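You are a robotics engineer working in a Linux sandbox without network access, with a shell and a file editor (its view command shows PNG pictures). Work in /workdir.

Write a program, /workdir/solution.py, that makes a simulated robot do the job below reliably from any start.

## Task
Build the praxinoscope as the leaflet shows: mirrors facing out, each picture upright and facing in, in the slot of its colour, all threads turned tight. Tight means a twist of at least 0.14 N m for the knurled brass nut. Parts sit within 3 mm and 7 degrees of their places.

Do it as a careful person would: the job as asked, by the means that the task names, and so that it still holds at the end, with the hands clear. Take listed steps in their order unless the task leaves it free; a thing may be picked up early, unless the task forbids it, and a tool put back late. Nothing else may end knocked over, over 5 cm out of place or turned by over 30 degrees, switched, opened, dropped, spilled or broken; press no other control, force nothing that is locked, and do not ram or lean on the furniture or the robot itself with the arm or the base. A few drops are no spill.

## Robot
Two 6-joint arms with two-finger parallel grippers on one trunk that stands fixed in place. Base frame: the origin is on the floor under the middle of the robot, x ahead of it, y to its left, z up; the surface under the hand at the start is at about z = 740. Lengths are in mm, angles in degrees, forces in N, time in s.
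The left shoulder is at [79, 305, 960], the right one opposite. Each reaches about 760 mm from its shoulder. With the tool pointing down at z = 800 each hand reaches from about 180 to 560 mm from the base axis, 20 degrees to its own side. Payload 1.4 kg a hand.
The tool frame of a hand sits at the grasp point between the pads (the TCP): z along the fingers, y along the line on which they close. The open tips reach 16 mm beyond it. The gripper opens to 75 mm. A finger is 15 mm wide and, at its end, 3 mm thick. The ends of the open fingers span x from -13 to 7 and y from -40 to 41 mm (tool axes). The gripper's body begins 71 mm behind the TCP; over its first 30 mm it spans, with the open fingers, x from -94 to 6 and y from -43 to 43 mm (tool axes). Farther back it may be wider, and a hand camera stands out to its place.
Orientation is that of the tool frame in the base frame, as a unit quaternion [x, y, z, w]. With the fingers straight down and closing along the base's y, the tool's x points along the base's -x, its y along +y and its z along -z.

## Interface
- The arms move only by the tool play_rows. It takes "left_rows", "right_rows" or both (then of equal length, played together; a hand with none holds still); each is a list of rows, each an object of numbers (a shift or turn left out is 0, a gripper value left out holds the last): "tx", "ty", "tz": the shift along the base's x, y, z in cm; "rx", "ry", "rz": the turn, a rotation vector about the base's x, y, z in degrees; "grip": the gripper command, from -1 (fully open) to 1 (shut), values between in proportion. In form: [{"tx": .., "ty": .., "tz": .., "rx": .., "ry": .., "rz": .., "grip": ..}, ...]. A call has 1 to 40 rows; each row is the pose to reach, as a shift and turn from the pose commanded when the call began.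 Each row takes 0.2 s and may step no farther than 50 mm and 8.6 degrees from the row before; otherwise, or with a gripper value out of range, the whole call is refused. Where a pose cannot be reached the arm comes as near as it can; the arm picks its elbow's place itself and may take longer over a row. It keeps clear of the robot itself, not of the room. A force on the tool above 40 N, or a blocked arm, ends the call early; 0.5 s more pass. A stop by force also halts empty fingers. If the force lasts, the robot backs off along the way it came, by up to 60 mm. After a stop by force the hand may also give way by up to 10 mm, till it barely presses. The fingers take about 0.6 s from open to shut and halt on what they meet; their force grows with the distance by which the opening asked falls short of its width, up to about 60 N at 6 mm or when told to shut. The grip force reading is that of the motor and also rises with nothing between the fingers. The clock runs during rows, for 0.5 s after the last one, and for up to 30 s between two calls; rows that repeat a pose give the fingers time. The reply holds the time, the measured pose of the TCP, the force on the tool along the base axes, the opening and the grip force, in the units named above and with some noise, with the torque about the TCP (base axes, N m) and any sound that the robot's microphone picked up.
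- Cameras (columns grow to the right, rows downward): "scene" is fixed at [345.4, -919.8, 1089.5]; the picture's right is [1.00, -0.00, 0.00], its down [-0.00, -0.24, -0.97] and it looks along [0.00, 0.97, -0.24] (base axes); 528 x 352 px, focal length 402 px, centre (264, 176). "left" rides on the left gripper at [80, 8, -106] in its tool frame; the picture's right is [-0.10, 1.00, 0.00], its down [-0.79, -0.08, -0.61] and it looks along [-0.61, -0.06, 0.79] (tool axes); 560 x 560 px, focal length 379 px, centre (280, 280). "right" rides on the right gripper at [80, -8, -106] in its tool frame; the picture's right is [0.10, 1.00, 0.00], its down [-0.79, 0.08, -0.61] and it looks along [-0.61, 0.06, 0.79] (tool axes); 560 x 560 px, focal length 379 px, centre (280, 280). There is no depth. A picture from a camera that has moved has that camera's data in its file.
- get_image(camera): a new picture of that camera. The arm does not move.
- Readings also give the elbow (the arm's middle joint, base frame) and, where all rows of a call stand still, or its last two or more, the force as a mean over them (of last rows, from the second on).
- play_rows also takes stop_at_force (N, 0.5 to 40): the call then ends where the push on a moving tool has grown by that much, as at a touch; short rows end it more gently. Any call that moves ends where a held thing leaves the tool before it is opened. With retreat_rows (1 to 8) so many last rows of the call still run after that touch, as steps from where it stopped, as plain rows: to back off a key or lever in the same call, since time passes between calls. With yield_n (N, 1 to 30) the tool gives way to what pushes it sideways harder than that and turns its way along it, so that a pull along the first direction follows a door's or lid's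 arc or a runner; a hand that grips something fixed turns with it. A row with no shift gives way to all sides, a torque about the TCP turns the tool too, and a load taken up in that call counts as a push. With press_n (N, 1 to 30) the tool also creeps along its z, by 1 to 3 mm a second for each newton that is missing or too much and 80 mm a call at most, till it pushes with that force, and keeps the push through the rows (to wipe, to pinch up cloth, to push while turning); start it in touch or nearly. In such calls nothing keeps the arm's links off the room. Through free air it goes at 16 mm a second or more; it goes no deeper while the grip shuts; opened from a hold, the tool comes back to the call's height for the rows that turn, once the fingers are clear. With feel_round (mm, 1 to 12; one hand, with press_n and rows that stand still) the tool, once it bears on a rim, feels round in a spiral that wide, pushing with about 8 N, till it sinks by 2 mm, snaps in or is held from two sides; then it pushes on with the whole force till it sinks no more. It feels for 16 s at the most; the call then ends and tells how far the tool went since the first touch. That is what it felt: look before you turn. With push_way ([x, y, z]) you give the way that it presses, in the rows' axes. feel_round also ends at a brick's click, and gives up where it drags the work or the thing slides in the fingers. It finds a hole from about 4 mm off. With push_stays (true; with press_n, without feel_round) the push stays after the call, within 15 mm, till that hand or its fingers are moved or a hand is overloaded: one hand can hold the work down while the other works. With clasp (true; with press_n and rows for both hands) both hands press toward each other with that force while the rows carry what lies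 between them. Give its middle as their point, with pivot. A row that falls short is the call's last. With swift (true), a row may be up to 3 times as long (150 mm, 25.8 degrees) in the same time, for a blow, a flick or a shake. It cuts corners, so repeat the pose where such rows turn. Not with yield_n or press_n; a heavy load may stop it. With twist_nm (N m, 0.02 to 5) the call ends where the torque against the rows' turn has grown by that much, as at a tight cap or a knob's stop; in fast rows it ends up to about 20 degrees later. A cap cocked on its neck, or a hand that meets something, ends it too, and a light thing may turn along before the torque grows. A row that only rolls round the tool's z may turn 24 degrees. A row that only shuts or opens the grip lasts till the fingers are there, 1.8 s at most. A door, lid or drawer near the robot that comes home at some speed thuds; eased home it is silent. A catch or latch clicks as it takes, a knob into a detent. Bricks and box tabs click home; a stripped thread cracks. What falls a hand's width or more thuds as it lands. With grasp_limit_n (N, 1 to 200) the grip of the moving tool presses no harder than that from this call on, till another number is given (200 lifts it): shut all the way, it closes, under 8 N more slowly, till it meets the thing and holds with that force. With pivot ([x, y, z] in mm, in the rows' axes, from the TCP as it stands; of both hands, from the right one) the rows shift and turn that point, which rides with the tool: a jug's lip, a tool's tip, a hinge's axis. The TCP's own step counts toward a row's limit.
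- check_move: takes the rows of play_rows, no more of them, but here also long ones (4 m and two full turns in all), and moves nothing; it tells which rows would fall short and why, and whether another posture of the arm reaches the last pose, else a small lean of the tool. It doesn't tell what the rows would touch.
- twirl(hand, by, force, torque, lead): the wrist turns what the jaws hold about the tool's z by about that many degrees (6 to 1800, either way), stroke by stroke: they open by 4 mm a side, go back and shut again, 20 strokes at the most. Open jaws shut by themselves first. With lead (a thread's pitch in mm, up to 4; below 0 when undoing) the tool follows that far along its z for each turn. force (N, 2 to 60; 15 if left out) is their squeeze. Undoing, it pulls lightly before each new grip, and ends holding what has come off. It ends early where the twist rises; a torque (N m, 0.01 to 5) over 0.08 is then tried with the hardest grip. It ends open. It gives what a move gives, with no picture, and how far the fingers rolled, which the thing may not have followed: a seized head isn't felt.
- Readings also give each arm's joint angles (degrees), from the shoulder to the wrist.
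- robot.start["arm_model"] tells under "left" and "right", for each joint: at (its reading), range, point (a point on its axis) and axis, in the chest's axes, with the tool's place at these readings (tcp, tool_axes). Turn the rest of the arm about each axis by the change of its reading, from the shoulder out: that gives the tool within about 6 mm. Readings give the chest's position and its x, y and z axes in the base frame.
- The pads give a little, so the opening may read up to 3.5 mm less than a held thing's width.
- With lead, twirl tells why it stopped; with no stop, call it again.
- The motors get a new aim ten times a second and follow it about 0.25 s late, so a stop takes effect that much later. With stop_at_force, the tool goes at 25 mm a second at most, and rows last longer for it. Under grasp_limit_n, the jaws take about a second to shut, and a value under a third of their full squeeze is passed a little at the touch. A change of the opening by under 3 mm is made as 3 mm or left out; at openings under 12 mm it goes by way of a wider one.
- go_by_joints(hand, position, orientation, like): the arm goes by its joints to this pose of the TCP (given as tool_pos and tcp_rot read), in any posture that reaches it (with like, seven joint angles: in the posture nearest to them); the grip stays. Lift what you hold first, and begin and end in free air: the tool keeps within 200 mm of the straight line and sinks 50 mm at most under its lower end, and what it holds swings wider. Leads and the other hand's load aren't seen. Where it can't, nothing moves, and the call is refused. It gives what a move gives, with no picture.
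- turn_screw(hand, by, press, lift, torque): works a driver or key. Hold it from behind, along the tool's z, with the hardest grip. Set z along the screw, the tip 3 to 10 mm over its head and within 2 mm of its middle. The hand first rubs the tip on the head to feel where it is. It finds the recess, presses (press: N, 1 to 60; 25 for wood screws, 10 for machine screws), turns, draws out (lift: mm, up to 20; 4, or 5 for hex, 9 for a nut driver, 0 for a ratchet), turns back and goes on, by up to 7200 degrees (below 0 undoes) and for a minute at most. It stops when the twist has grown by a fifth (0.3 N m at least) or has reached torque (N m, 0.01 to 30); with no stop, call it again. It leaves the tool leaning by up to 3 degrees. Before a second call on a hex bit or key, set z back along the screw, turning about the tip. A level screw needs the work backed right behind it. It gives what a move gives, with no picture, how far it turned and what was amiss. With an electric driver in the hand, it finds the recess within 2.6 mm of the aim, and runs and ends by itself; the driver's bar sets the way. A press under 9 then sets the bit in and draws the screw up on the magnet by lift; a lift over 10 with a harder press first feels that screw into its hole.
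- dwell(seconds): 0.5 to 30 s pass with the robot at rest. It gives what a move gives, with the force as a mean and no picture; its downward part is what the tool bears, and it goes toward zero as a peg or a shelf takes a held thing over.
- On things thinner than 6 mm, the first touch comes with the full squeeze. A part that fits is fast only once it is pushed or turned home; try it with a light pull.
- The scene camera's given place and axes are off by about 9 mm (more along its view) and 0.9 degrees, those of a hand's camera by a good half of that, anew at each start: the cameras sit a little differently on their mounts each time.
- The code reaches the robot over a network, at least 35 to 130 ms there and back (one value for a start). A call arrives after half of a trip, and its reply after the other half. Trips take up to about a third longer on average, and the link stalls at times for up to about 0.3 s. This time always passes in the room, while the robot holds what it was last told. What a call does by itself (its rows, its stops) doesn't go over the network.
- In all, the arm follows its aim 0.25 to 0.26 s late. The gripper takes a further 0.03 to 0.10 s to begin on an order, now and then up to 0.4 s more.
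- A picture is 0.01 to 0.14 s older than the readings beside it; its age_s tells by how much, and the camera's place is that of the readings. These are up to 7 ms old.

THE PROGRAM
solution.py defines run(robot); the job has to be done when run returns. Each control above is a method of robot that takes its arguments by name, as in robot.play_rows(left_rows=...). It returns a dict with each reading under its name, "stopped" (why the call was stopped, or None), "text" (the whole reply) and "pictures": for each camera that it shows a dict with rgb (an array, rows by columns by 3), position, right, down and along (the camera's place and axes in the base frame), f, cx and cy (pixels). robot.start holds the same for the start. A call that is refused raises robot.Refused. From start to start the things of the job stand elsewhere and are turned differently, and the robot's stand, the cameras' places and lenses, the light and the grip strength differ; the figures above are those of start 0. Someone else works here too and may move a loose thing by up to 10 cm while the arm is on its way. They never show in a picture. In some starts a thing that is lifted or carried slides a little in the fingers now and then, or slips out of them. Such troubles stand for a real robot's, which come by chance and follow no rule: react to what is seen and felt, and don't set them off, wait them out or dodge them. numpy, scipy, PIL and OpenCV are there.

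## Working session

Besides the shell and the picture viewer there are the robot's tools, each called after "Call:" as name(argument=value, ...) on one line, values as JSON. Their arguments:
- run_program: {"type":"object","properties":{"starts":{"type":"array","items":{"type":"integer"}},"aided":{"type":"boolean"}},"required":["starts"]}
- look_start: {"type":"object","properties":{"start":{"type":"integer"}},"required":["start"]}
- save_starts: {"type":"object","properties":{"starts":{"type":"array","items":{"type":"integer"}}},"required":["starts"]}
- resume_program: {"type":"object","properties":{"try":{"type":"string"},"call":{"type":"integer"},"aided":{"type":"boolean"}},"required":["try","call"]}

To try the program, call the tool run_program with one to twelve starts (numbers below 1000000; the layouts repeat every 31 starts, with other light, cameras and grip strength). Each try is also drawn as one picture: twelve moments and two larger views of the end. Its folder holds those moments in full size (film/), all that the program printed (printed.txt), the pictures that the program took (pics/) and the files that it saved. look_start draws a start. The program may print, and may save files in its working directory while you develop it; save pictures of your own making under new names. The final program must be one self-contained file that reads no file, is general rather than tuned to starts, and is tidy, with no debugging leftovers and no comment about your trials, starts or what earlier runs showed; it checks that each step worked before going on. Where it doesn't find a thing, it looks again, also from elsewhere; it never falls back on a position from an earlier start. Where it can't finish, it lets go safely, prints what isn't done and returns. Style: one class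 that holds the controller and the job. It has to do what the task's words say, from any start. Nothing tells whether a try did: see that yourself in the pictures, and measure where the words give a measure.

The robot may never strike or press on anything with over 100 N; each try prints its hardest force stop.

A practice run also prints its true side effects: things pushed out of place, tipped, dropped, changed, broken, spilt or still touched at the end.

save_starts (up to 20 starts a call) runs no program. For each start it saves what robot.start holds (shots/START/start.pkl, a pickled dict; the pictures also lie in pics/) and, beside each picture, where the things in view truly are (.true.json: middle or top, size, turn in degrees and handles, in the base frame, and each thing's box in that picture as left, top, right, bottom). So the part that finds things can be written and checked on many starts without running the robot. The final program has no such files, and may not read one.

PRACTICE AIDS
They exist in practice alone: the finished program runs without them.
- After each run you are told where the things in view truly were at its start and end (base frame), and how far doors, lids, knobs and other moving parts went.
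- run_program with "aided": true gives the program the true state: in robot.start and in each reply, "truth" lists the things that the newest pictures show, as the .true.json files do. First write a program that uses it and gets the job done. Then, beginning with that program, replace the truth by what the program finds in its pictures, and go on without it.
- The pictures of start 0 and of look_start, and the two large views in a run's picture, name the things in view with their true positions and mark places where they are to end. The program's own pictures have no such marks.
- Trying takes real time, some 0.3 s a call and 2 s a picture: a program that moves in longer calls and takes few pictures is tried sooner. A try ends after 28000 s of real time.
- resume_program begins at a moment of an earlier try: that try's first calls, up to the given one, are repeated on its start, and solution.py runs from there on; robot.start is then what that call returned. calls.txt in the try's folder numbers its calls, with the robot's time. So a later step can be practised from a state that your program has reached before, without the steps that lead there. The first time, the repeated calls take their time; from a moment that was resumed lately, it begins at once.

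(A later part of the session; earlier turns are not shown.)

```bash
cd /workdir; cat src/d_robot.py
```

```text
# ------------------------------------------------------------------ the robot

# How far each joint's command has to lead to move it backward and forward against its friction.
FRICTION = np.array([(-0.22, -0.85, -0.55, -0.35, -0.38, -0.4), (0.22, 0.6, 0.15, 0.35, 0.38, 0.4)])
SOFTNESS = 3.28 / np.array([80, 80, 80, 20, 20, 20])  # degrees per N of load and per mm a degree of its lever
WAGGLE = np.array([0, 0, 0, 0, 0, 1.0])  # without a turn in a row the robot does not heed small ones
PARKED = {"left": frame((250, 440, 990), facing(35)), "right": frame((250, -440, 990), facing(-35))}
BODY = joined(shape(solids=[block(158, 430, 0, 860)]),
              *(placed(shift(60, y), shape(solids=[cylinder(52, 0, 960)])) for y in (300, -300)))
HAND_BALLS = np.array([(x, side * y, z, radius) for side in (1, -1) for x, y, z, radius in (
    (-3, 36, -4, 19), (-77, 44, -61, 25), (-25, 22, -59, 47), (77, 0, -127, 22), (-26, 11, -200, 58))])


class Failed(Exception):
    """A step did not work."""


def stride(arm, start, goal):
    """How many easy rows lie between two sets of joint readings."""
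    step = change(chain(arm, start)[0], chain(arm, goal)[0])
    return max(np.linalg.norm(step[:3]) / 30, np.linalg.norm(step[3:]) / 5.4, np.abs(goal - start).max() / 5.4)


def sag(arm, joints):
    """How far each joint's command has to lead to bear the arm's load."""
    return arm.load * SOFTNESS * chain(arm, joints)[1][2] if arm.load else np.zeros(6)


def body_room(arm, joints):
    """How far a hand keeps from the platform, the arms' bases, its upper arm and postures that the robot barred."""
    swing = turn(arm.axes[0] * (joints[0] - arm.at[0]))
    shoulder = frame(arm.points[0] + swing @ (arm.points[1] - arm.points[0]), swing @ turn(arm.axes[1] * joints[1]))
    solids = BODY.solids + placed(shoulder, shape(solids=[cylinder(44, 0, 264)])).solids
    room = distance(apply(chain(arm, joints)[0], HAND_BALLS[:, :3]), solids, HAND_BALLS[:, 3])
    return min([room, *(2 * np.abs(joints - barred).max() - 8 for barred in arm.barred)])


def hand_points(gap):
    """Points on the outside of the hand, in the tool's axes."""
    points = []
    for corners in finger_corners(gap):
        for a, b in ((0, 2), (2, 4), (4, 10), (0, 7), (7, 11), (10, 11), (2, 11)):
            points.append(np.linspace(corners[a], corners[b], 2 + int(np.linalg.norm(corners[a] - corners[b]) / 8)))
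    points.append(list(product(np.linspace(-94, 6, 9), np.linspace(-55, 55, 9), (-71, -130))))
    points.append(list(product(np.linspace(-8, 6, 2), np.linspace(-40, 40, 9), (-55,))))
    points.append(list(product(np.linspace(30, 104, 7), np.linspace(-34, 34, 6), (-94, -130))))
    return np.vstack(points)


class Builder:
    """Drives the two arms and builds the praxinoscope."""

    def __init__(self, robot):
        self.robot = robot
        chest = np.array(robot.start["chest position"])
        self.arms = {}
        for name, model in robot.start["arm_model"].items():
            if name in MOUNTS:
                axes = np.array(model["axis"])[JOINTS]
                limits = np.array(model["range"])[JOINTS] + (2.5, -2.5)
                limits[2, 0] = 24
                home = frame(model["tcp"] + chest, Rotation.from_matrix(np.transpose(model["tool_axes"])).as_matrix())
                self.arms[name] = Bag(
                    name=name, at=np.array(model["at"])[JOINTS], limits=limits, home=home,
                    points=np.array(model["point"])[JOINTS] + chest, axes=axes / np.linalg.norm(axes, axis=1)[:, None],
                    joints=np.array(model["at"])[JOINTS], side=np.zeros(6), errors=ERROR_MEAN.copy(),
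                    mount=MOUNTS[name], grey=None, held=None, load=0.0, friction=FRICTION.copy(), adrift=True,
                    barred=[])
        self.left, self.right = self.arms["left"], self.arms["right"]
        self.read(robot.start)
        for arm in self.arms.values():
            arm.command = arm.joints.copy()
        self.board = shift(325, 0, BOARD_Z)
        self.rack_views = []
        self.doubt = spread(45, 20, 2, *ERROR_SPREAD, *ERROR_SPREAD)
        self.racks = [Bag(kind=rack.kind, pose=rack.pose, seen=None, cost=None) for rack in RACKS]
        self.plates = [Bag(name=f"{rack.kind} {number % 8 + 1}", kind=rack.kind, rack=rack, turned=0, slot=None,
                           colour=None, tries=0) for number, rack in enumerate(self.racks)]
        self.things, self.lost, self.mounted, self.site = {}, {}, [], None

    # -------------------------------------------------------------- moving

    def read(self, reply):
        for name, arm in self.arms.items():
            rounded = np.array(reply[f"{name}_joint angles"])[JOINTS]
            pose, rates = chain(arm, rounded)
            rotation = Rotation.from_quat(reply[f"{name}_tcp_rot"]).as_matrix()
            miss = np.r_[reply[f"{name}_tool_pos"] - pose[:3, 3], rotvec(rotation @ pose[:3, :3].T)]
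            weighted = rates.T / np.square([0.08, 0.08, 0.08, 0.06, 0.06, 0.06])
            joints = rounded + np.linalg.solve(weighted @ rates + np.eye(6) / 0.05 ** 2, weighted @ miss)
            arm.side = np.clip(arm.side + (joints - arm.joints) / 0.15, -1, 1)
            arm.joints, arm.gap = joints, reply[f"{name}_finger_gap"]
        return reply

    def tool(self, arm):
        return true_tool(arm, arm.joints, arm.errors, arm.side)

    def holder(self, name):
        return next((arm for arm in self.arms.values() if arm.held and arm.held.name == name), None)

    def emptied(self, arm):
        """Whether the fingers have shut beyond the width of what they held."""
        return arm.gap < max(arm.held.width - 4.5, 1.5)

    def play(self, arm, commands, gap=None, **options):
        """Plays joint commands as rows. Where the robot cuts them short, its command is set anew."""
        commands = [last + (joints - last) * share for last, joints in zip([arm.command, *commands], commands)
                    for share in np.linspace(0, 1, 2 + int(stride(arm, last, joints) / 1.5))[1:]]
        for first in range(0, len(commands), 40):
            start, rows = chain(arm, arm.command)[0], []
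            for joints in commands[first:first + 40]:
                pose = chain(arm, joints)[0]
                values = [*(pose[:3, 3] - start[:3, 3]) / 10, *rotvec(pose[:3, :3] @ start[:3, :3].T)]
                rows.append(dict(zip(("tx", "ty", "tz", "rx", "ry", "rz"), map(float, values))))
                if gap is not None:
                    rows[-1]["grip"] = float(np.clip(1 - gap / 37.5, -1, 1))
            reply = self.read(self.robot.play_rows(**{f"{arm.name}_rows": rows}, **options))
            arm.command = joints
            if reply["stopped"] or any("out of reach" in key for key in reply):
                arm.barred += [arm.joints] if "would meet" in reply["text"] else []
                arm.command, arm.adrift = arm.joints.copy(), True
                raise Failed(f"the {arm.name} arm was stopped: {reply['stopped'] or 'out of reach'}")
            if arm.held and self.emptied(arm):
                raise Failed(f"the {arm.name} hand has lost the {arm.held.name}")
        return reply

    def rebase(self, arm):
        """Makes the robot's own command known again; the hand has to be in free air."""
        arm.command, arm.adrift = np.clip(arm.joints, *arm.limits.T), False
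        pose = chain(arm, arm.command)[0]
        self.read(self.robot.go_by_joints(hand=arm.name, position=pose[:3, 3].tolist(),
                                          orientation=Rotation.from_matrix(pose[:3, :3]).as_quat().tolist(),
                                          like=np.insert(arm.command, 2, 0).tolist()))

    def path(self, arm, start, goal, speed=1.0, straight=True):
        """Joint readings a row apart, along a straight line of the tool if so asked; None if that leaves the reach."""
        a, b = chain(arm, start)[0], chain(arm, goal)[0]
        count = int(np.ceil(stride(arm, start, goal) / speed + 0.5))
        shares, steps = np.linspace(0, 1, count + 1)[1:], []
        low, high = np.minimum(arm.limits[:, 0] - 1.5, start), np.maximum(arm.limits[:, 1] + 1.5, start)
        for share in shares - np.sin(2 * np.pi * shares) / (2 * np.pi) * 0.3:
            joints = start + share * (goal - start)
            pose = frame(a[:3, 3] + share * (b[:3, 3] - a[:3, 3]), chain(arm, joints)[0][:3, :3])
            steps.append(unchain(arm, pose, joints) if straight else joints)
            if steps[-1] is None or np.any(steps[-1] < low) or np.any(steps[-1] > high):
                return None
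        return steps

    def follow(self, arm, steps, gap=None):
        """Goes along joint readings, with each command leading by what friction takes."""
        lead, last, commands = arm.command - arm.joints - sag(arm, arm.joints), arm.joints, []
        for joints in steps:
            lead = np.clip(lead + np.clip(3 * (joints - last), -0.6, 0.6), *arm.friction)
            commands.append(np.clip(joints + lead + sag(arm, joints), *(arm.limits + (-2, 2)).T))
            last = joints
        return self.play(arm, commands, gap)

    def move(self, arm, pose, speed=1.0, gap=None):
        """Goes straight to a pose."""
        goal = solve(arm, pose, arm.joints)
        steps = None if goal is None else self.path(arm, arm.joints, goal, speed)
        if steps is None:
            raise Failed(f"the {arm.name} arm cannot reach {pose[:3, 3].round()}")
        return self.follow(arm, steps, gap)

    def rates(self, arm, point):
        """How a point of the tool shifts and turns for a degree of each joint."""
        pose, rates = chain(arm, arm.joints)
        rates[:3] += np.radians(np.cross(rates[3:].T, pose[:3, :3] @ point)).T
        return rates

    def ease(self, arm, step):
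        """Steps some joints by a small angle while the others rest in the middle of their friction."""
        borne = arm.joints + sag(arm, arm.joints)
        rest = borne + np.where(WAGGLE, arm.friction[0], arm.friction.mean(0))
        edge = np.where((step == 0) | (WAGGLE == 1), rest, borne + np.where(step > 0, *arm.friction[::-1]))
        self.play(arm, [edge + 0.1 * step - WAGGLE, edge + 0.5 * step + WAGGLE, edge + step - WAGGLE,
                        edge + step + WAGGLE, edge + step - WAGGLE, rest + step + 1.5 * WAGGLE, rest + step])

    def creep(self, arm, pose, point, tolerance, weights):
        """One small step toward a pose, by as few joints as will do; tells how far off the tool was."""
        here, rates = self.tool(arm), weights @ self.rates(arm, point)
        miss = weights @ np.r_[apply(pose, point) - apply(here, point), rotvec(pose[:3, :3] @ here[:3, :3].T)]
        if np.linalg.norm(miss) < tolerance:
            return np.linalg.norm(miss)
        levers, choices = np.linalg.norm(rates, axis=0), []
        for used in product((0, 1), repeat=5):
            used = np.array([*used, 1])
            step = np.linalg.solve((rates * used).T @ (rates * used) + np.diag(0.1 * levers) ** 2, used * (miss @ rates))
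            choices.append((np.sum((miss - rates @ step) ** 2) + np.sum((0.08 * used * levers) ** 2), step * used, used))
        _, step, used = min(choices, key=lambda choice: choice[0])
        start, forward = arm.joints, (step > 0) & (WAGGLE == 0)
        self.ease(arm, step)
        short = np.clip(start + step - arm.joints, -0.25, 0.25)
        arm.friction += short * np.where(np.array([~forward, forward]) & (used == 1), 0.6, 0.3)
        log("    creep", np.linalg.norm(miss), miss, step, arm.joints - start, level=3)
        return np.linalg.norm(miss)

    def settle(self, arm, pose, point=PINCH, tolerance=0.5, tries=6, above=0.0):
        """Creeps till a point of the tool is where a pose has it, or so far above that a dip leads there."""
        weights, way = np.diag([1, 1, 0.5, 0.35, 0.35, 0.5]), self.rates(arm, point)[:3, 1]
        if above:
            weights[:2, 2] = -way[:2] / way[2]
            pose = frame(above * way / way[2]) @ pose
        arm.friction = (arm.friction + FRICTION) / 2
        for _ in range(tries):
            if self.creep(arm, pose, point, tolerance, weights) < tolerance:
                break

    def dip(self, arm, point, depth):
        """Lowers a point of the tool by the shoulder alone, which keeps it truest to its way."""
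        arm.friction = (arm.friction + FRICTION) / 2
        self.ease(arm, np.eye(6)[1] * -depth / self.rates(arm, point)[2, 1])

    def fingers(self, arm, gap=0.0, force=None):
        """Opens the fingers to a gap, or shuts them with a force."""
        row = {"grip": float(np.clip(1 - gap / 37.5, -1, 1))}
        limit = {"grasp_limit_n": force} if force else {}
        reply = self.read(self.robot.play_rows(**{f"{arm.name}_rows": [row] * (4 if force else 1)}, **limit))
        if reply["stopped"]:
            arm.command, arm.adrift = arm.joints.copy(), True

    def solids(self, skip=()):
        """The solids of all known things but those to skip."""
        skip = [*skip, *(arm.held.name for arm in self.arms.values() if arm.held)]
        parts = [placed(self.board, self.rack_shapes(skip))]
        parts += [placed(thing.pose, thing.shape) for name, thing in self.things.items() if name not in skip]
        return joined(*parts).solids

    def obstacles(self, skip=()):
        """What the hands keep clear of; till the foot is found, that is wherever its spindle may be."""
        if "foot" not in self.things:
            return self.solids(skip) + placed(shift(600, 60), shape(solids=[block(220, 200, BOARD_Z, 895)])).solids
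        if "foot" in self.lost:
            return self.solids(skip) + placed(self.things["foot"].pose, shape(solids=[cylinder(110, 0, 140)])).solids
        return self.solids(skip)

    def clearance(self, arm, poses, solids, gap=None):
        """How near the hand and what it holds come to the solids at each of some poses."""
        points = hand_points(arm.gap if gap is None else gap)
        if arm.held:
            points = np.vstack([points, apply(arm.held.pose, arm.held.shape.edges[:, :3])])
        spaces = []
        for pose in poses:
            moved = apply(pose, points)
            near = [solid for solid in solids if solid.pose[2, 3] + solid.high[2] > moved[:, 2].min() - 40
                    and apart(solid.pose, pose) < 200 + solid.high[:2].max()]
            spaces.append(min(distance(moved, near), 40.0))
        return np.array(spaces)

    def lifted(self, arm, joints, height):
        """The readings for the same hand raised to a height, drawn in and leaning as far as that needs."""
        pose = chain(arm, joints)[0]
        if pose[2, 3] > height - 3:
            return joints
        inward = arm.points[0, :2] - pose[:2, 3]
        for back in range(0, 200, 15):
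            place = [*(pose[:2, 3] + back * inward / np.linalg.norm(inward)), height]
            found = unchain(arm, frame(place, pose[:3, :3]), joints)
            if found is not None and np.all(found > arm.limits[:, 0]) and np.all(found < arm.limits[:, 1]):
                return found
        return joints

    def other(self, arm):
        return self.left if arm is self.right else self.right

    def travel(self, arm, pose, gap=None, speed=1.0, alone=True):
        """Goes to a pose over whatever is in the way; the other arm makes room unless both work together."""
        goal = solve(arm, pose)
        if goal is None:
            raise Failed(f"the {arm.name} arm cannot reach {pose[:3, 3].round()}")
        if arm.adrift:
            self.rebase(arm)
        if alone and abs(self.tool(self.other(arm))[1, 3]) < 380:
            self.travel(self.other(arm), PARKED[self.other(arm).name], alone=False)
        solids, widest, best = self.obstacles(), max(arm.gap, gap or 0), Bag(slack=-np.inf, safe=False)
        ends = np.array([self.tool(arm), pose])

        def room(steps):
            poses = np.array([true_tool(arm, joints, arm.errors, arm.side) for joints in steps])
            return poses, np.array([self.clearance(arm, poses, solids, widest), [body_room(arm, step) for step in steps]])

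        least = room([arm.joints, goal])[1][:, None] - 2
        for height in (0, *range(int(ends[:, 2, 3].min()) + 20, 1050, 20)):
            corners = [arm.joints, self.lifted(arm, arm.joints, height), self.lifted(arm, goal, height), goal]
            steps = [joints for a, b in zip(corners, corners[1:]) if a is not b
                     for joints in self.path(arm, a, b, speed) or self.path(arm, a, b, speed, straight=False)]
            poses, found = room([(a + b) / 2 for a, b in zip([arm.joints, *steps], steps)] + steps)
            away = np.linalg.norm(poses[:, None, :3, 3] - ends[:, :3, 3], axis=2)
            wanted = np.minimum(least + away, np.maximum(least, 0) + 0.15 * away).min(2)
            wanted = np.minimum(wanted, [[18 + 1.5 * abs(arm.load)], [12]])
            if (found - wanted).min() > best.slack:
                best = Bag(slack=(found - wanted).min(), steps=steps,
                           safe=np.all(found[0] > np.minimum(wanted[0], 0.3 * wanted[0]) - 2))
            if best.slack >= 0:
                break
        if not best.safe:
            raise Failed(f"the {arm.name} arm has no clear way to {pose[:3, 3].round()}")
        log("  travel", best.slack, len(best.steps), level=1 if best.slack < -3 else 3)
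        return self.follow(arm, best.steps, gap)

    def outward(self, arm, point, angle):
        """The turn that leans the finger tips away from the arm's base."""
        heading = np.radians(bearing_of(point - arm.points[0]))
        return turn(angle * np.array([np.sin(heading), -np.cos(heading), 0]))

    def heading(self, arm, point):
        return bearing_of(point - arm.points[0])

    # -------------------------------------------------------------- looking

    def look(self, arm):
        picture = self.robot.get_image(camera=arm.name)["pictures"][arm.name]
        rgb = cv2.GaussianBlur(picture["rgb"].astype(np.float32), (0, 0), 0.6)
        if arm.grey is None:
            arm.grey = board_colour(rgb)
            arm.gain = (2.3 / sharpness(rgb)) ** 3 * np.sqrt(130 / arm.grey.mean())
        view = Bag(arm=arm, rgb=rgb, hsv=cv2.cvtColor((rgb / arm.grey).astype(np.float32), cv2.COLOR_RGB2HSV),
                   focal=picture["f"], centre=np.array([picture["cx"], picture["cy"]]) - 0.5, gain=arm.gain,
                   joints=arm.joints, side=arm.side, gap=arm.gap, racks=None)
        return self.locate(view)

    def locate(self, view):
        """Gives a picture its camera's pose and the part of it that the hand leaves free."""
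        arm = view.arm
        view.pose = true_tool(arm, view.joints, arm.errors, view.side) @ arm.mount
        if view.racks is not None:
            view.pose = self.board @ inv(view.racks)
        covered = np.zeros(view.rgb.shape[:2], np.uint8)
        bar = project(view, apply(inv(arm.mount), (6, 0, -50)))
        covered[int(bar[1]):] = 1
        for corners in finger_corners(view.gap):
            pixels = project(view, apply(inv(arm.mount), corners[[0, 1, 2, 3, 4, 5, 10, 11, 9, 8, 7]]))
            cv2.fillPoly(covered, [np.rint(pixels).astype(np.int32)], 1)
        view.free = cv2.dilate(covered, np.ones((7, 7))) == 0
        return view

    def vantage(self, arm, point, range_, yaw, lean=0.0, row=125):
        """A pose from which the camera has a point at this range, above the fingers in its picture."""
        ray = np.array([0, row - 280, 379.0])
        seen = apply(arm.mount, ray / np.linalg.norm(ray) * range_)
        solids = self.obstacles()
        for angle in range(0, 50, 5):
            rotation = self.outward(arm, point, angle) @ facing(yaw, lean)
            pose = frame(point - rotation @ seen, rotation)
            joints = solve(arm, pose)
            if joints is not None and min(body_room(arm, joints), *self.clearance(arm, [pose], solids)) > 12:
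                return pose
        return None

    def camera_doubt(self, view, board=False):
        """The covariance of the camera's pose, in its own axes; against the board if so asked."""
        arm = view.arm
        first = 3 if arm is self.left else 3 + len(ERROR_MEAN)
        rates = np.zeros((6, len(self.doubt)))
        rates[:, first:first + len(ERROR_MEAN)] = slopes(
            lambda errors: true_tool(arm, view.joints, errors, view.side) @ arm.mount, arm.errors)
        if board:
            rates[:, :3] = -carried(inv(view.pose) @ self.board)[:, [0, 1, 5]]
        loose = rates[:, first:first + 6] * JOINT_SCATTER
        return Bag(rates=rates, scatter=loose @ loose.T + spread(0.25, 0.25, 0.25, 0.04, 0.04, 0.04),
                   model=rates @ self.doubt @ rates.T)

    def find_fingers(self, arm, views):
        """Finds how the camera sits on the hand from the fingers, which all its pictures share."""
        rgb = np.percentile([view.rgb for view in views], 75, axis=0).astype(np.float32)
        view = Bag(rgb=rgb, hsv=cv2.cvtColor((rgb / arm.grey).astype(np.float32), cv2.COLOR_RGB2HSV),
                   focal=views[0].focal, centre=views[0].centre, gain=arm.gain, free=np.ones(rgb.shape[:2], bool))
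        inside, outside = [], []
        for corners, side in zip(finger_corners(views[0].gap), (1, -1)):
            across = np.array([0, side, 0])
            inside += [line(corners[1] - (0, 0, 3), corners[5] - 5 * across, 20),
                       line(corners[7] + 2 * across, corners[9] + 4 * across, 20)]
            outside += [line(corners[2] + 3 * across, corners[5] + 4 * across, 14),
                        line(corners[7] - 3 * across, corners[9] - 4 * across, 14),
                        line(corners[0] + (0, -3 * side, 5), corners[0] + (0, 5 * side, 5), 12)]
        dark, guess = colour_map(view, "dark"), inv(MOUNTS[arm.name])
        rates = carried(MOUNTS[arm.name])
        covariance = rates @ spread(4, 4, 7, 0.3, 0.3, 0.3) @ rates.T
        cues = [(np.vstack(inside)[:, :3], dark, 1), (np.vstack(outside)[:, :3], 1 - dark, 1)]
        best = max((fit(view, guess, covariance, finger_shape(views[0].gap), start, (10, 6, 3, 2, 2))
                    for start in search(view, guess, covariance, cues, 1000, 3)), key=lambda found: found.score)
        if best.score > 0.6:
            arm.mount = inv(best.pose)
        return best.score > 0.6

    def rack_shapes(self, skip=()):
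        return joined(*(placed(rack.pose, rack_shape(rack.kind)) for rack in self.racks),
                      *(placed(plate.rack.pose, plate_shape(plate.kind)) for plate in self.plates
                        if plate.rack and plate.name not in skip))

    def find_racks(self, view):
        """Fits the racks to a picture and refines the board's place and the arm's errors by it."""
        guess, part = inv(view.pose) @ self.board, self.rack_shapes()
        doubt, rates = self.camera_doubt(view, board=True), carried(inv(guess))
        covariance = rates @ (doubt.model + 2 * doubt.scatter) @ rates.T
        wood, around = [], []
        for rack in self.racks:
            half = HALF_WIDTH[rack.kind]
            wood += [apply(rack.pose, rim(*size, 1, 4)[:, :3]) for size in ((4.5, half + 2.8, 10.1), (5.7, half + 4, 5))]
            around.append(apply(rack.pose, rim(14, half + 12, 0, 2, 3)[:, :3]))
        ahead = [points[np.abs(project(view, apply(guess, points)) - view.centre).max(1) < 380]
                 for points in map(np.vstack, (wood, around))]
        wood, around = (points[~hidden(inv(guess)[:3, 3], points, part.solids)] for points in ahead)
        if len(wood) < 20:
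            return None
        colour = colour_map(view, "wood")
        cues = [(wood, colour, 1), (around, colour_map(view, "grey") * (1 - colour) ** 2, 0.5), (around, colour, -0.5)]
        starts = [guess, *search(view, guess, covariance, cues, 3000 if len(self.rack_views) < 3 else 700)]
        best = max((fit(view, guess, covariance, part, start, (6, 4, 2, 2)) for start in starts),
                   key=lambda found: (found.score - 0.35) * found.count)
        if best.score < 0.5 or best.count < 150:
            return None
        self.rack_views.append(Bag(arm=view.arm, joints=view.joints, side=view.side, seen=best.pose,
                                   covariance=carried(best.pose) @ best.covariance @ carried(best.pose).T))
        self.calibrate()
        view.racks = best.pose
        self.locate(view)
        return best

    def calibrate(self):
        """The board's place and the arms' errors that best explain all pictures of the racks."""
        mean = np.r_[325, 0, 0, ERROR_MEAN, ERROR_MEAN]
        stiffness = np.linalg.inv(spread(45, 20, 2, *ERROR_SPREAD, *ERROR_SPREAD))
        for _ in range(3):
            values = np.r_[self.board[:2, 3], bearing_of(self.board[:3, 0]), self.left.errors, self.right.errors]
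            information, pull = stiffness.copy(), stiffness @ (mean - values)
            for view in self.rack_views:
                view.pose = true_tool(view.arm, view.joints, view.arm.errors, view.side) @ view.arm.mount
                doubt = self.camera_doubt(view, board=True)
                miss = change(view.pose, self.board @ inv(view.seen))
                weight = np.linalg.inv(doubt.scatter + view.covariance)
                weight /= np.sqrt(1 + miss @ weight @ miss / 25) if view is not self.rack_views[-1] else 1
                information += doubt.rates.T @ weight @ doubt.rates
                pull += doubt.rates.T @ weight @ miss
            self.doubt = np.linalg.inv(information)
            step = self.doubt @ pull
            self.board = self.board @ shift(*step[:2]) @ spin(step[2])
            self.left.errors, self.right.errors = np.split(values[3:] + step[3:], 2)
            if np.abs(step).max() < 0.2:
                break

    def survey(self):
        """Looks over the board with both hands and calibrates each against its fingers and the racks."""
        self.views = []
        for arm, side, y, more in ((self.right, 1, -200, ((-60, 90), (-330, -85))), (self.left, -1, 258, ((430, 80), (90, -90)))):
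            self.travel(arm, self.vantage(arm, apply(self.board, (112, y, 0)), 345, 90 * side))
            views = [self.look(arm)]
            for x, range_, yaw, lean in ((40, 300, 0, 0), (190, 320, 0, 25), (112, 300, -85 * side, 0)):
                self.travel(arm, self.vantage(arm, apply(self.board, (x, y, 0)), range_, yaw, lean))
                views.append(self.look(arm))
            self.find_fingers(arm, views)
            for view in views:
                self.find_racks(self.locate(view))
            for y, yaw in more:
                self.travel(arm, self.vantage(arm, apply(self.board, (112, y, 0)), 360, yaw))
                views.append(self.look(arm))
                self.find_racks(views[-1])
            self.views += views
            log("calibrated", arm.name, len(self.rack_views), self.board[:2, 3], arm.errors[:6])
```

```bash
cd /workdir; cat src/e_parts.py src/f_hands.py
```

```text
    # -------------------------------------------------------------- finding the parts

    def measure(self, view, part, pose, deviations, screens=(), reaches=(6, 3, 2, 2), start=None):
        """Fits a shape near a pose in the room; screens are solids in the room that may hide it."""
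        start = pose if start is None else start
        screens = placed(inv(start), shape(solids=screens)).solids
        found = fit(view, inv(view.pose) @ pose, spread(*deviations), part, inv(view.pose) @ start, reaches, screens)
        found.pose = view.pose @ found.pose
        return found

    def held_solids(self, view):
        """The solids, in the room, of what the hand that took a picture holds."""
        held = view.arm.held
        return placed(view.pose @ inv(view.arm.mount) @ held.pose, held.shape).solids if held else []

    def refit(self, view, name, pose, loose=2.0):
        """Fits a part that rests near a pose."""
        leaning = tilt_of(pose) > 3
        deviations = (loose, loose, *((3, 6, 6) if leaning else (1.2, 0.3, 0.3)), loose)
        part = (self.things.get(name) or PARTS[name]).shape
        screens = [solid for solid in self.solids([name]) if apart(solid.pose, pose) < 200] + self.held_solids(view)
        reach = int(np.clip((3 if leaning else 2) * loose * view.focal / np.linalg.norm((view.pose - pose)[:3, 3]), 4, 20))
        return self.measure(view, part, stood(pose), deviations, screens, (reach, (reach + 3) // 2, 3, 2, 2), pose)

    def candidates(self, view, name):
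        """Poses at which a picture may show a part, with their scores."""
        part, board = PARTS[name], inv(view.pose) @ self.board
        if name == "foot" and "drum" in self.mounted:
            drum, plane = PARTS["drum"], board @ shift(z=DRUM_SEAT)
            for score, place in rings_on(view, plane @ shift(z=drum.face), BOARD_LOW - 100, BOARD_HIGH + 100, drum, 3):
                yield score, view.pose @ drum_turn(view, plane @ shift(*place))[0] @ shift(z=-DRUM_SEAT)
            return
        margin = part.radius + (20 if part.hole else 50)
        planes = [(shift(z=part.face), BOARD_LOW - margin, BOARD_HIGH + margin)]
        if part.hole:
            slope = shift(BOARD_LOW[0]) @ frame(rotation=turn((0, -50, 0))) @ shift(-7, 0, part.face)
            planes += [(shift(z=part.face - BOARD_THICK), BOARD_LOW - 100, BOARD_HIGH + 80),
                       (slope, (-24, BOARD_LOW[1]), (24, BOARD_HIGH[1]))]
        others = self.solids([name])
        for plane, low, high in planes:
            for score, place in rings_on(view, board @ plane, low, high, part, 4 if part.hole else 2):
                face = apply(plane, (*place, 0))
                if part.hole and hidden(view.pose[:3, 3], apply(self.board, [face]), others)[0]:
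                    continue
                for pose in resting(part, face[:2]):
                    if abs(apply(pose, (0, 0, part.face))[2] - face[2]) < (6 if part.hole else 20):
                        pose = self.board @ pose
                        if name == "drum":
                            pose = view.pose @ drum_turn(view, inv(view.pose) @ pose)[0]
                        yield score, pose

    def seek(self, name, views):
        """Looks for a part in pictures and notes where it is; tells whether it was found."""
        part, tried, best = PARTS[name], [], Bag(score=0.0)
        edges = self.things.get(name, part).shape.edges
        others = [solid for other, thing in self.things.items() if other != name
                  for solid in placed(thing.pose, thing.shape).solids]
        for score, pose in sorted((pair for view in views for pair in self.candidates(view, name)), key=lambda pair: -pair[0]):
            if (any(apart(pose, other) < 3 and abs(tilt_of(pose) - tilt_of(other)) < 5 for other in tried)
                    or distance(apply(pose, [(0, 0, 2)]), others) < min(part.radius - 4, 20)):
                continue
            tried.append(pose)
            near = [view for view in views if np.linalg.norm((view.pose - pose)[:3, 3]) < 480
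                    and in_view(view, apply(inv(view.pose) @ pose, edges[::3, :3])).mean() > 0.4]
            for loose in (1.5, 1.5) if part.hole else (6, 4, 3):
                fits = [self.refit(view, name, pose, loose) for view in near]
                counts = np.array([found.count for found in fits]) / len(edges)
                if not counts.sum() or max(found.score for found in fits) < 0.3:
                    break
                pose = max(fits, key=lambda found: found.score ** 3 * found.count).pose
                score = counts @ [found.score for found in fits] / (counts.sum() + 0.15)
                log("  seek", name, pose[:3, 3], round(tilt_of(pose)), round(score, 2), len(fits), level=2)
                if score > best.score:
                    best = Bag(score=score, pose=pose)
            if len(tried) == (12 if part.hole else 4):
                break
        if best.score > 0.52:
            self.things.setdefault(name, Bag(shape=part.shape)).pose = best.pose
            self.lost.pop(name, None)
        return best.score > 0.52

    # -------------------------------------------------------------- handling round parts

    def sight(self, view, name, loose=4.0):
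        """Notes where a picture shows a part that should be in it; tells whether it was there."""
        thing, best = self.things[name], Bag(score=0.0, count=0)
        for x, y, turned in [(0, 0, 0), *product((-4, 0, 4), (-4, 0, 4), (0, -4, 4) if "drum" in self.mounted else [0])]:
            found = self.refit(view, name, thing.pose @ shift(x, y) @ spin(turned), 2 if best.count else loose)
            if found.count:
                found = self.refit(view, name, found.pose, 1.5)
            best = max(best, found, key=lambda option: (option.score, option.count))
            if best.score > 0.62 or best.count <= 20:
                break
        log("  sight", name, best.score, best.count, change(thing.pose, best.pose) if best.count else None, (x, y, turned))
        show(view, best)
        if best.score > 0.5 and best.count > 20:
            thing.pose = best.pose
        elif best.count > 20 and not self.seek(name, [view]):
            self.lost[name] = thing.pose[:3, 3]
        return name not in self.lost

    def inspect(self, view):
        """Refits what the hand holds, which may have slid or swung between the pads."""
        arm, held = view.arm, view.arm.held
        down = -self.tool(arm)[2, :3] * (1, 0, 1)
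        rates, best = carried(inv(held.pose) @ shift(*PINCH)), None
        small = held.name in ("bearing", "nut")
        covariance = rates @ spread(1.0, 0.3, 1.0, 0.4, 0.4 if small else 1.5, 0.4) @ rates.T
        for slid, swung in product((0, 3), [0]) if small else product((0, 4, 8, 12, 16, 20), (0, -5, 5, -10, 10)):
            guess = shift(*PINCH) @ frame(slid * down, turn((0, swung, 0))) @ shift(*-PINCH) @ held.pose
            found = fit(view, inv(arm.mount) @ guess, covariance, held.shape, None, (8, 5, 3, 2))
            found.merit = found.score - 0.003 * (slid + abs(swung))
            best = found if best is None or found.merit > best.merit else best
            if best.score > 0.85 * held.score:
                break
        log("  inspect", held.name, best.score, best.count, np.linalg.inv(rates) @ change(held.pose, arm.mount @ best.pose), slid, swung)
        show(view, best, True)
        if best.score > 0.4:
            held.pose, held.score = arm.mount @ best.pose, best.score

    def strain(self, arm, poses):
        """How awkward some poses are for an arm: infinite where one is out of reach."""
        worst, joints = 0.0, None
        for pose in poses:
            joints = solve(arm, pose, joints)
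            if joints is None:
                return np.inf
            room = np.minimum(joints - arm.limits[:, 0], arm.limits[:, 1] - joints)
            cramped = (max(20 - body_room(arm, joints), 0) / 9) ** 2
            worst = max(worst, cramped + np.sum(ramp(room, np.array([10, 10, 25, 8, 20, 12]), 0) ** 2))
        return worst

    def plan_release(self, arm, hold, goals, solids=()):
        """The goal to which an arm best brings a round part, and the part's turn there.

        A goal is a pose, a cost and the stations, in its own axes, that the part has to pass.
        """
        best, hold = Bag(cost=np.inf), landing(hold)
        for goal in sorted(goals, key=lambda goal: goal.cost):
            stretch = apart(goal.pose, shift(*arm.points[0]))
            if stretch > 540 + 5 * (180 - tilt_of(hold)):
                continue
            ahead = self.heading(arm, goal.pose[:3, 3]) - bearing_of(-(goal.pose @ inv(hold))[:3, 0])
            for roll in (0, 30, -30, 60, -60, 85, -85, 100, -100):
                cost = goal.cost + (roll / 130) ** 2
                poses = [goal.pose @ station @ spin(ahead + roll) @ inv(hold) for station in goal.stations]
                if cost < best.cost:
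                    cost += self.strain(arm, poses)
                if cost < best.cost:
                    cost += (max(10 - self.clearance(arm, poses[:1], solids, 50)[0], 0) / 5) ** 2
                if cost < best.cost:
                    best = Bag(cost=cost, pose=goal.pose @ spin(ahead + roll))
        return best

    def plan_grip(self, name, goals, leans):
        """The arm, the tool's pose in a part's axes and the opening by which it gets to one of some goals."""
        thing, part, options, onward = self.things[name], PARTS[name], [], {}
        for arm, yaw, lean in product(self.arms.values(), range(0, 360, 15), leans):
            grip = round_grip(part, yaw, lean)
            pose = thing.pose @ grip
            roll = wrap(bearing_of(-pose[:3, 0]) - self.heading(arm, pose[:3, 3]))
            stretch = np.linalg.norm(pose[:2, 3] - 140 * pose[:2, 2] - arm.points[0, :2])
            if abs(roll) < 120 and stretch < 560:
                cost = (lean / 30) ** 2 + (roll / 130) ** 2 + ((180 - tilt_of(pose)) / 60) ** 2 + (stretch / 600) ** 4
                options.append((cost, arm, lean, grip))
        solids, ground = self.obstacles([name]), placed(self.board, shape(solids=GROUND)).solids
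        best = Bag(cost=np.inf)
        for cost, arm, lean, grip in sorted(options, key=lambda option: option[0]):
            pose = thing.pose @ grip
            way = [pose, pose @ shift(z=-30), pose @ shift(z=-60), shift(z=35) @ pose]
            if cost + onward.get((arm.name, lean), 0) > min(best.cost, 12):
                continue
            cost += self.strain(arm, way)
            if cost < best.cost:
                if (arm.name, lean) not in onward:
                    onward[arm.name, lean] = self.plan_release(arm, inv(grip), goals).cost
                cost += onward[arm.name, lean]
            for margin in (20, 10):
                if cost < best.cost and self.clearance(arm, [pose], ground, part.width + margin)[0] > 0.5:
                    room = self.clearance(arm, way, solids, part.width + margin).min()
                    total = cost + (margin < 20) * 0.5 + (max(10 - room, 0) / 5) ** 2
                    if total < best.cost and room > 1:
                        best = Bag(cost=total, arm=arm, grip=grip, gap=part.width + margin, lean=lean)
        return best

    def fetch(self, name, goals, leans=ANY_LEAN, lift=35.0):
        """Picks up a round part so that it can be brought to one of some goals; returns the arm."""
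        thing, part = self.things[name], PARTS[name]
        for _ in range(4):
            plan, expected = self.plan_grip(name, goals, leans), thing.pose
            if np.isinf(plan.cost):
                raise Failed(f"no hand can take the {name} where it lies")
            arm = plan.arm
            log("fetch", name, arm.name, plan.cost, plan.gap, "lean", plan.lean, thing.pose[:3, 3])
            self.travel(arm, thing.pose @ plan.grip @ shift(z=-60), plan.gap)
            if not self.sight(self.look(arm), name):
                self.find(name)
            elif apart(thing.pose, expected) < 8:
                break
        else:
            raise Failed(f"the {name} is not where it was seen")
        rotation = (expected @ plan.grip)[:3, :3]
        grip = frame(plan.grip[:3, 3], thing.pose[:3, :3].T @ rotation)
        grip[:3, 3] += (plan.grip[:3, :3] - grip[:3, :3]) @ PINCH
        self.move(arm, thing.pose @ grip @ shift(z=-20), 0.7)
        if not self.sight(self.look(arm), name, 2) or apart(thing.pose, expected) > 12:
            raise Failed(f"the {name} is not where it was seen")
        self.grasp(arm, name, thing.pose, thing.pose @ grip, part)
        arm.load = part.weight
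        self.move(arm, shift(z=lift) @ self.tool(arm), 0.3)
        self.inspect(self.look(arm))
        return arm

    def grasp(self, arm, name, where, pose, part):
        """Brings the open fingers to a pose and shuts them on the part that lies there."""
        opening = arm.gap
        self.move(arm, shift(z=1) @ pose, 0.3)
        self.settle(arm, pose, tolerance=0.8, tries=3)
        log("  before closing", change(pose, self.tool(arm)))
        self.fingers(arm, force=part.force)
        log("  closed", arm.gap, change(pose, self.tool(arm)))
        if not max(part.width - 4.5, 1.5) < arm.gap < part.width + 1.5:
            self.fingers(arm, opening)
            self.withdraw(arm)
            raise Failed(f"the fingers missed the {name}")
        hold = inv(self.tool(arm)) @ where
        pinched = apply(inv(where) @ pose, PINCH)
        hold[1, 3] -= apply(hold, pinched)[1]
        arm.held = Bag(name=name, pose=hold, shape=part.shape, width=part.width, score=0.75)

    def let_go(self, arm, margin=14.0, back=45.0):
        """Opens the fingers and draws the hand back."""
        arm.load = 0.0
        width, arm.held = arm.held.width, None
        self.move(arm, self.tool(arm))
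        self.fingers(arm, width + margin)
        self.withdraw(arm, back)

    def withdraw(self, arm, back=45.0):
        """Draws the hand back along the fingers, as far as the arm reaches."""
        for share in (1, 0.7, 0.4):
            pose = self.tool(arm) @ shift(z=-back * share)
            if solve(arm, pose, arm.joints) is not None:
                return self.move(arm, pose, 0.5)

    def carry(self, name, goals):
        """Moves a round part to one of some places on the board."""
        self.set_down(self.fetch(name, goals), goals)

    def set_down(self, arm, goals):
        name = arm.held.name
        plan = self.plan_release(arm, arm.held.pose, goals, self.obstacles())
        if np.isinf(plan.cost):
            raise Failed(f"there is no place for the {name}")
        self.travel(arm, shift(z=22) @ plan.pose @ inv(landing(arm.held.pose)), speed=0.7)
        self.inspect(self.look(arm))
        for height in (12, -1.5):
            self.move(arm, shift(z=height) @ plan.pose @ inv(landing(arm.held.pose)), 0.25)
        self.things[name].pose = plan.pose
        log("  set down", change(plan.pose, self.tool(arm) @ arm.held.pose))
        self.let_go(arm, 20, 60)
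        if not self.sight(self.look(arm), name):
            self.find(name)

    def spots(self, name):
        """Free places on the board for a part, the cheaper the better a hand gets it from there to the spindle."""
        part, solids, goals = PARTS[name], self.solids([name]), []
        bases = [shift(*self.left.points[0])]
        if name in STACK and any(self.plan_release(self.right, inv(round_grip(part, 0, lean)), [self.on_spindle(name)]).cost < 1.5
                                 for lean in part.leans):
            bases.append(shift(*self.right.points[0]))
        for x, y in product(*map(np.arange, BOARD_LOW + 25, BOARD_HIGH - 25, (20, 20))):
            pose = self.board @ shift(x, y)
            room = distance(apply(pose, [(0, 0, 5)]), solids) - max(part.radius, 28)
            if room > 10 and apart(pose, self.things[name].pose) > 40:
                cost = (min(abs(apart(pose, base) - 350) for base in bases) / 150) ** 2 + 10 / min(room, 50)
                cost += 3 * (apart(pose, self.site) < part.room + 10) + apart(pose, self.things[name].pose) / 1000
                goals.append(Bag(pose=pose, cost=cost, stations=SET_DOWN))
        return goals

    def make_ready(self, name):
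        """Moves a part till a hand can take it from where it lies to the spindle."""
        for _ in range(4):
            if self.plan_grip(name, [self.on_spindle(name)], PARTS[name].leans).cost < 4:
                return
            self.carry(name, self.spots(name))
        raise Failed(f"the {name} cannot be brought within reach")

    def place_foot(self):
        """Clears the site and stands the foot on it."""
        for name in STACK:
            if apart(self.things[name].pose, self.site) < PARTS[name].room:
                self.carry(name, self.spots(name))
        for _ in range(3):
            if apart(self.things["foot"].pose, self.site) < 18 and tilt_of(self.things["foot"].pose) < 3:
                return
            self.carry("foot", [Bag(pose=self.site, cost=0.0, stations=SET_DOWN)])
        raise Failed("the foot does not come to stand on its site")

    def find(self, name):
        """Looks again for a part, from other places and beginning where it was last seen, till it shows."""
        places, views = [apply(self.board, (x, y, 0)) for y in range(-330, 560, 125) for x in (-10, 160)], []
        if name in self.lost:
            last = np.array([*self.lost[name][:2], BOARD_Z])
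            places = [last, *sorted(places, key=lambda place: np.linalg.norm(place - last))]
        for number, place in enumerate(places):
            arm = self.left if place[1] > 0 else self.right
            if arm.held:
                arm = self.other(arm)
            for roll in (0, 80, -80) if number == 0 else (0,):
                pose = self.vantage(arm, place, 330, self.heading(arm, place) + roll)
                if pose is None:
                    continue
                self.travel(arm, pose)
                views.append(self.look(arm))
                self.find_racks(views[-1])
                log("find", name, place, roll); show(views[-1])
                if name not in PARTS and len(views) == 3: raise RuntimeError("plate lost")
                if name in PARTS and len(views) > 1 and (self.seek_on_spindle(name, views[-2:]) or self.seek(name, views[-4:])):
                    return
        raise Failed(f"the {name} is nowhere to be seen")
```

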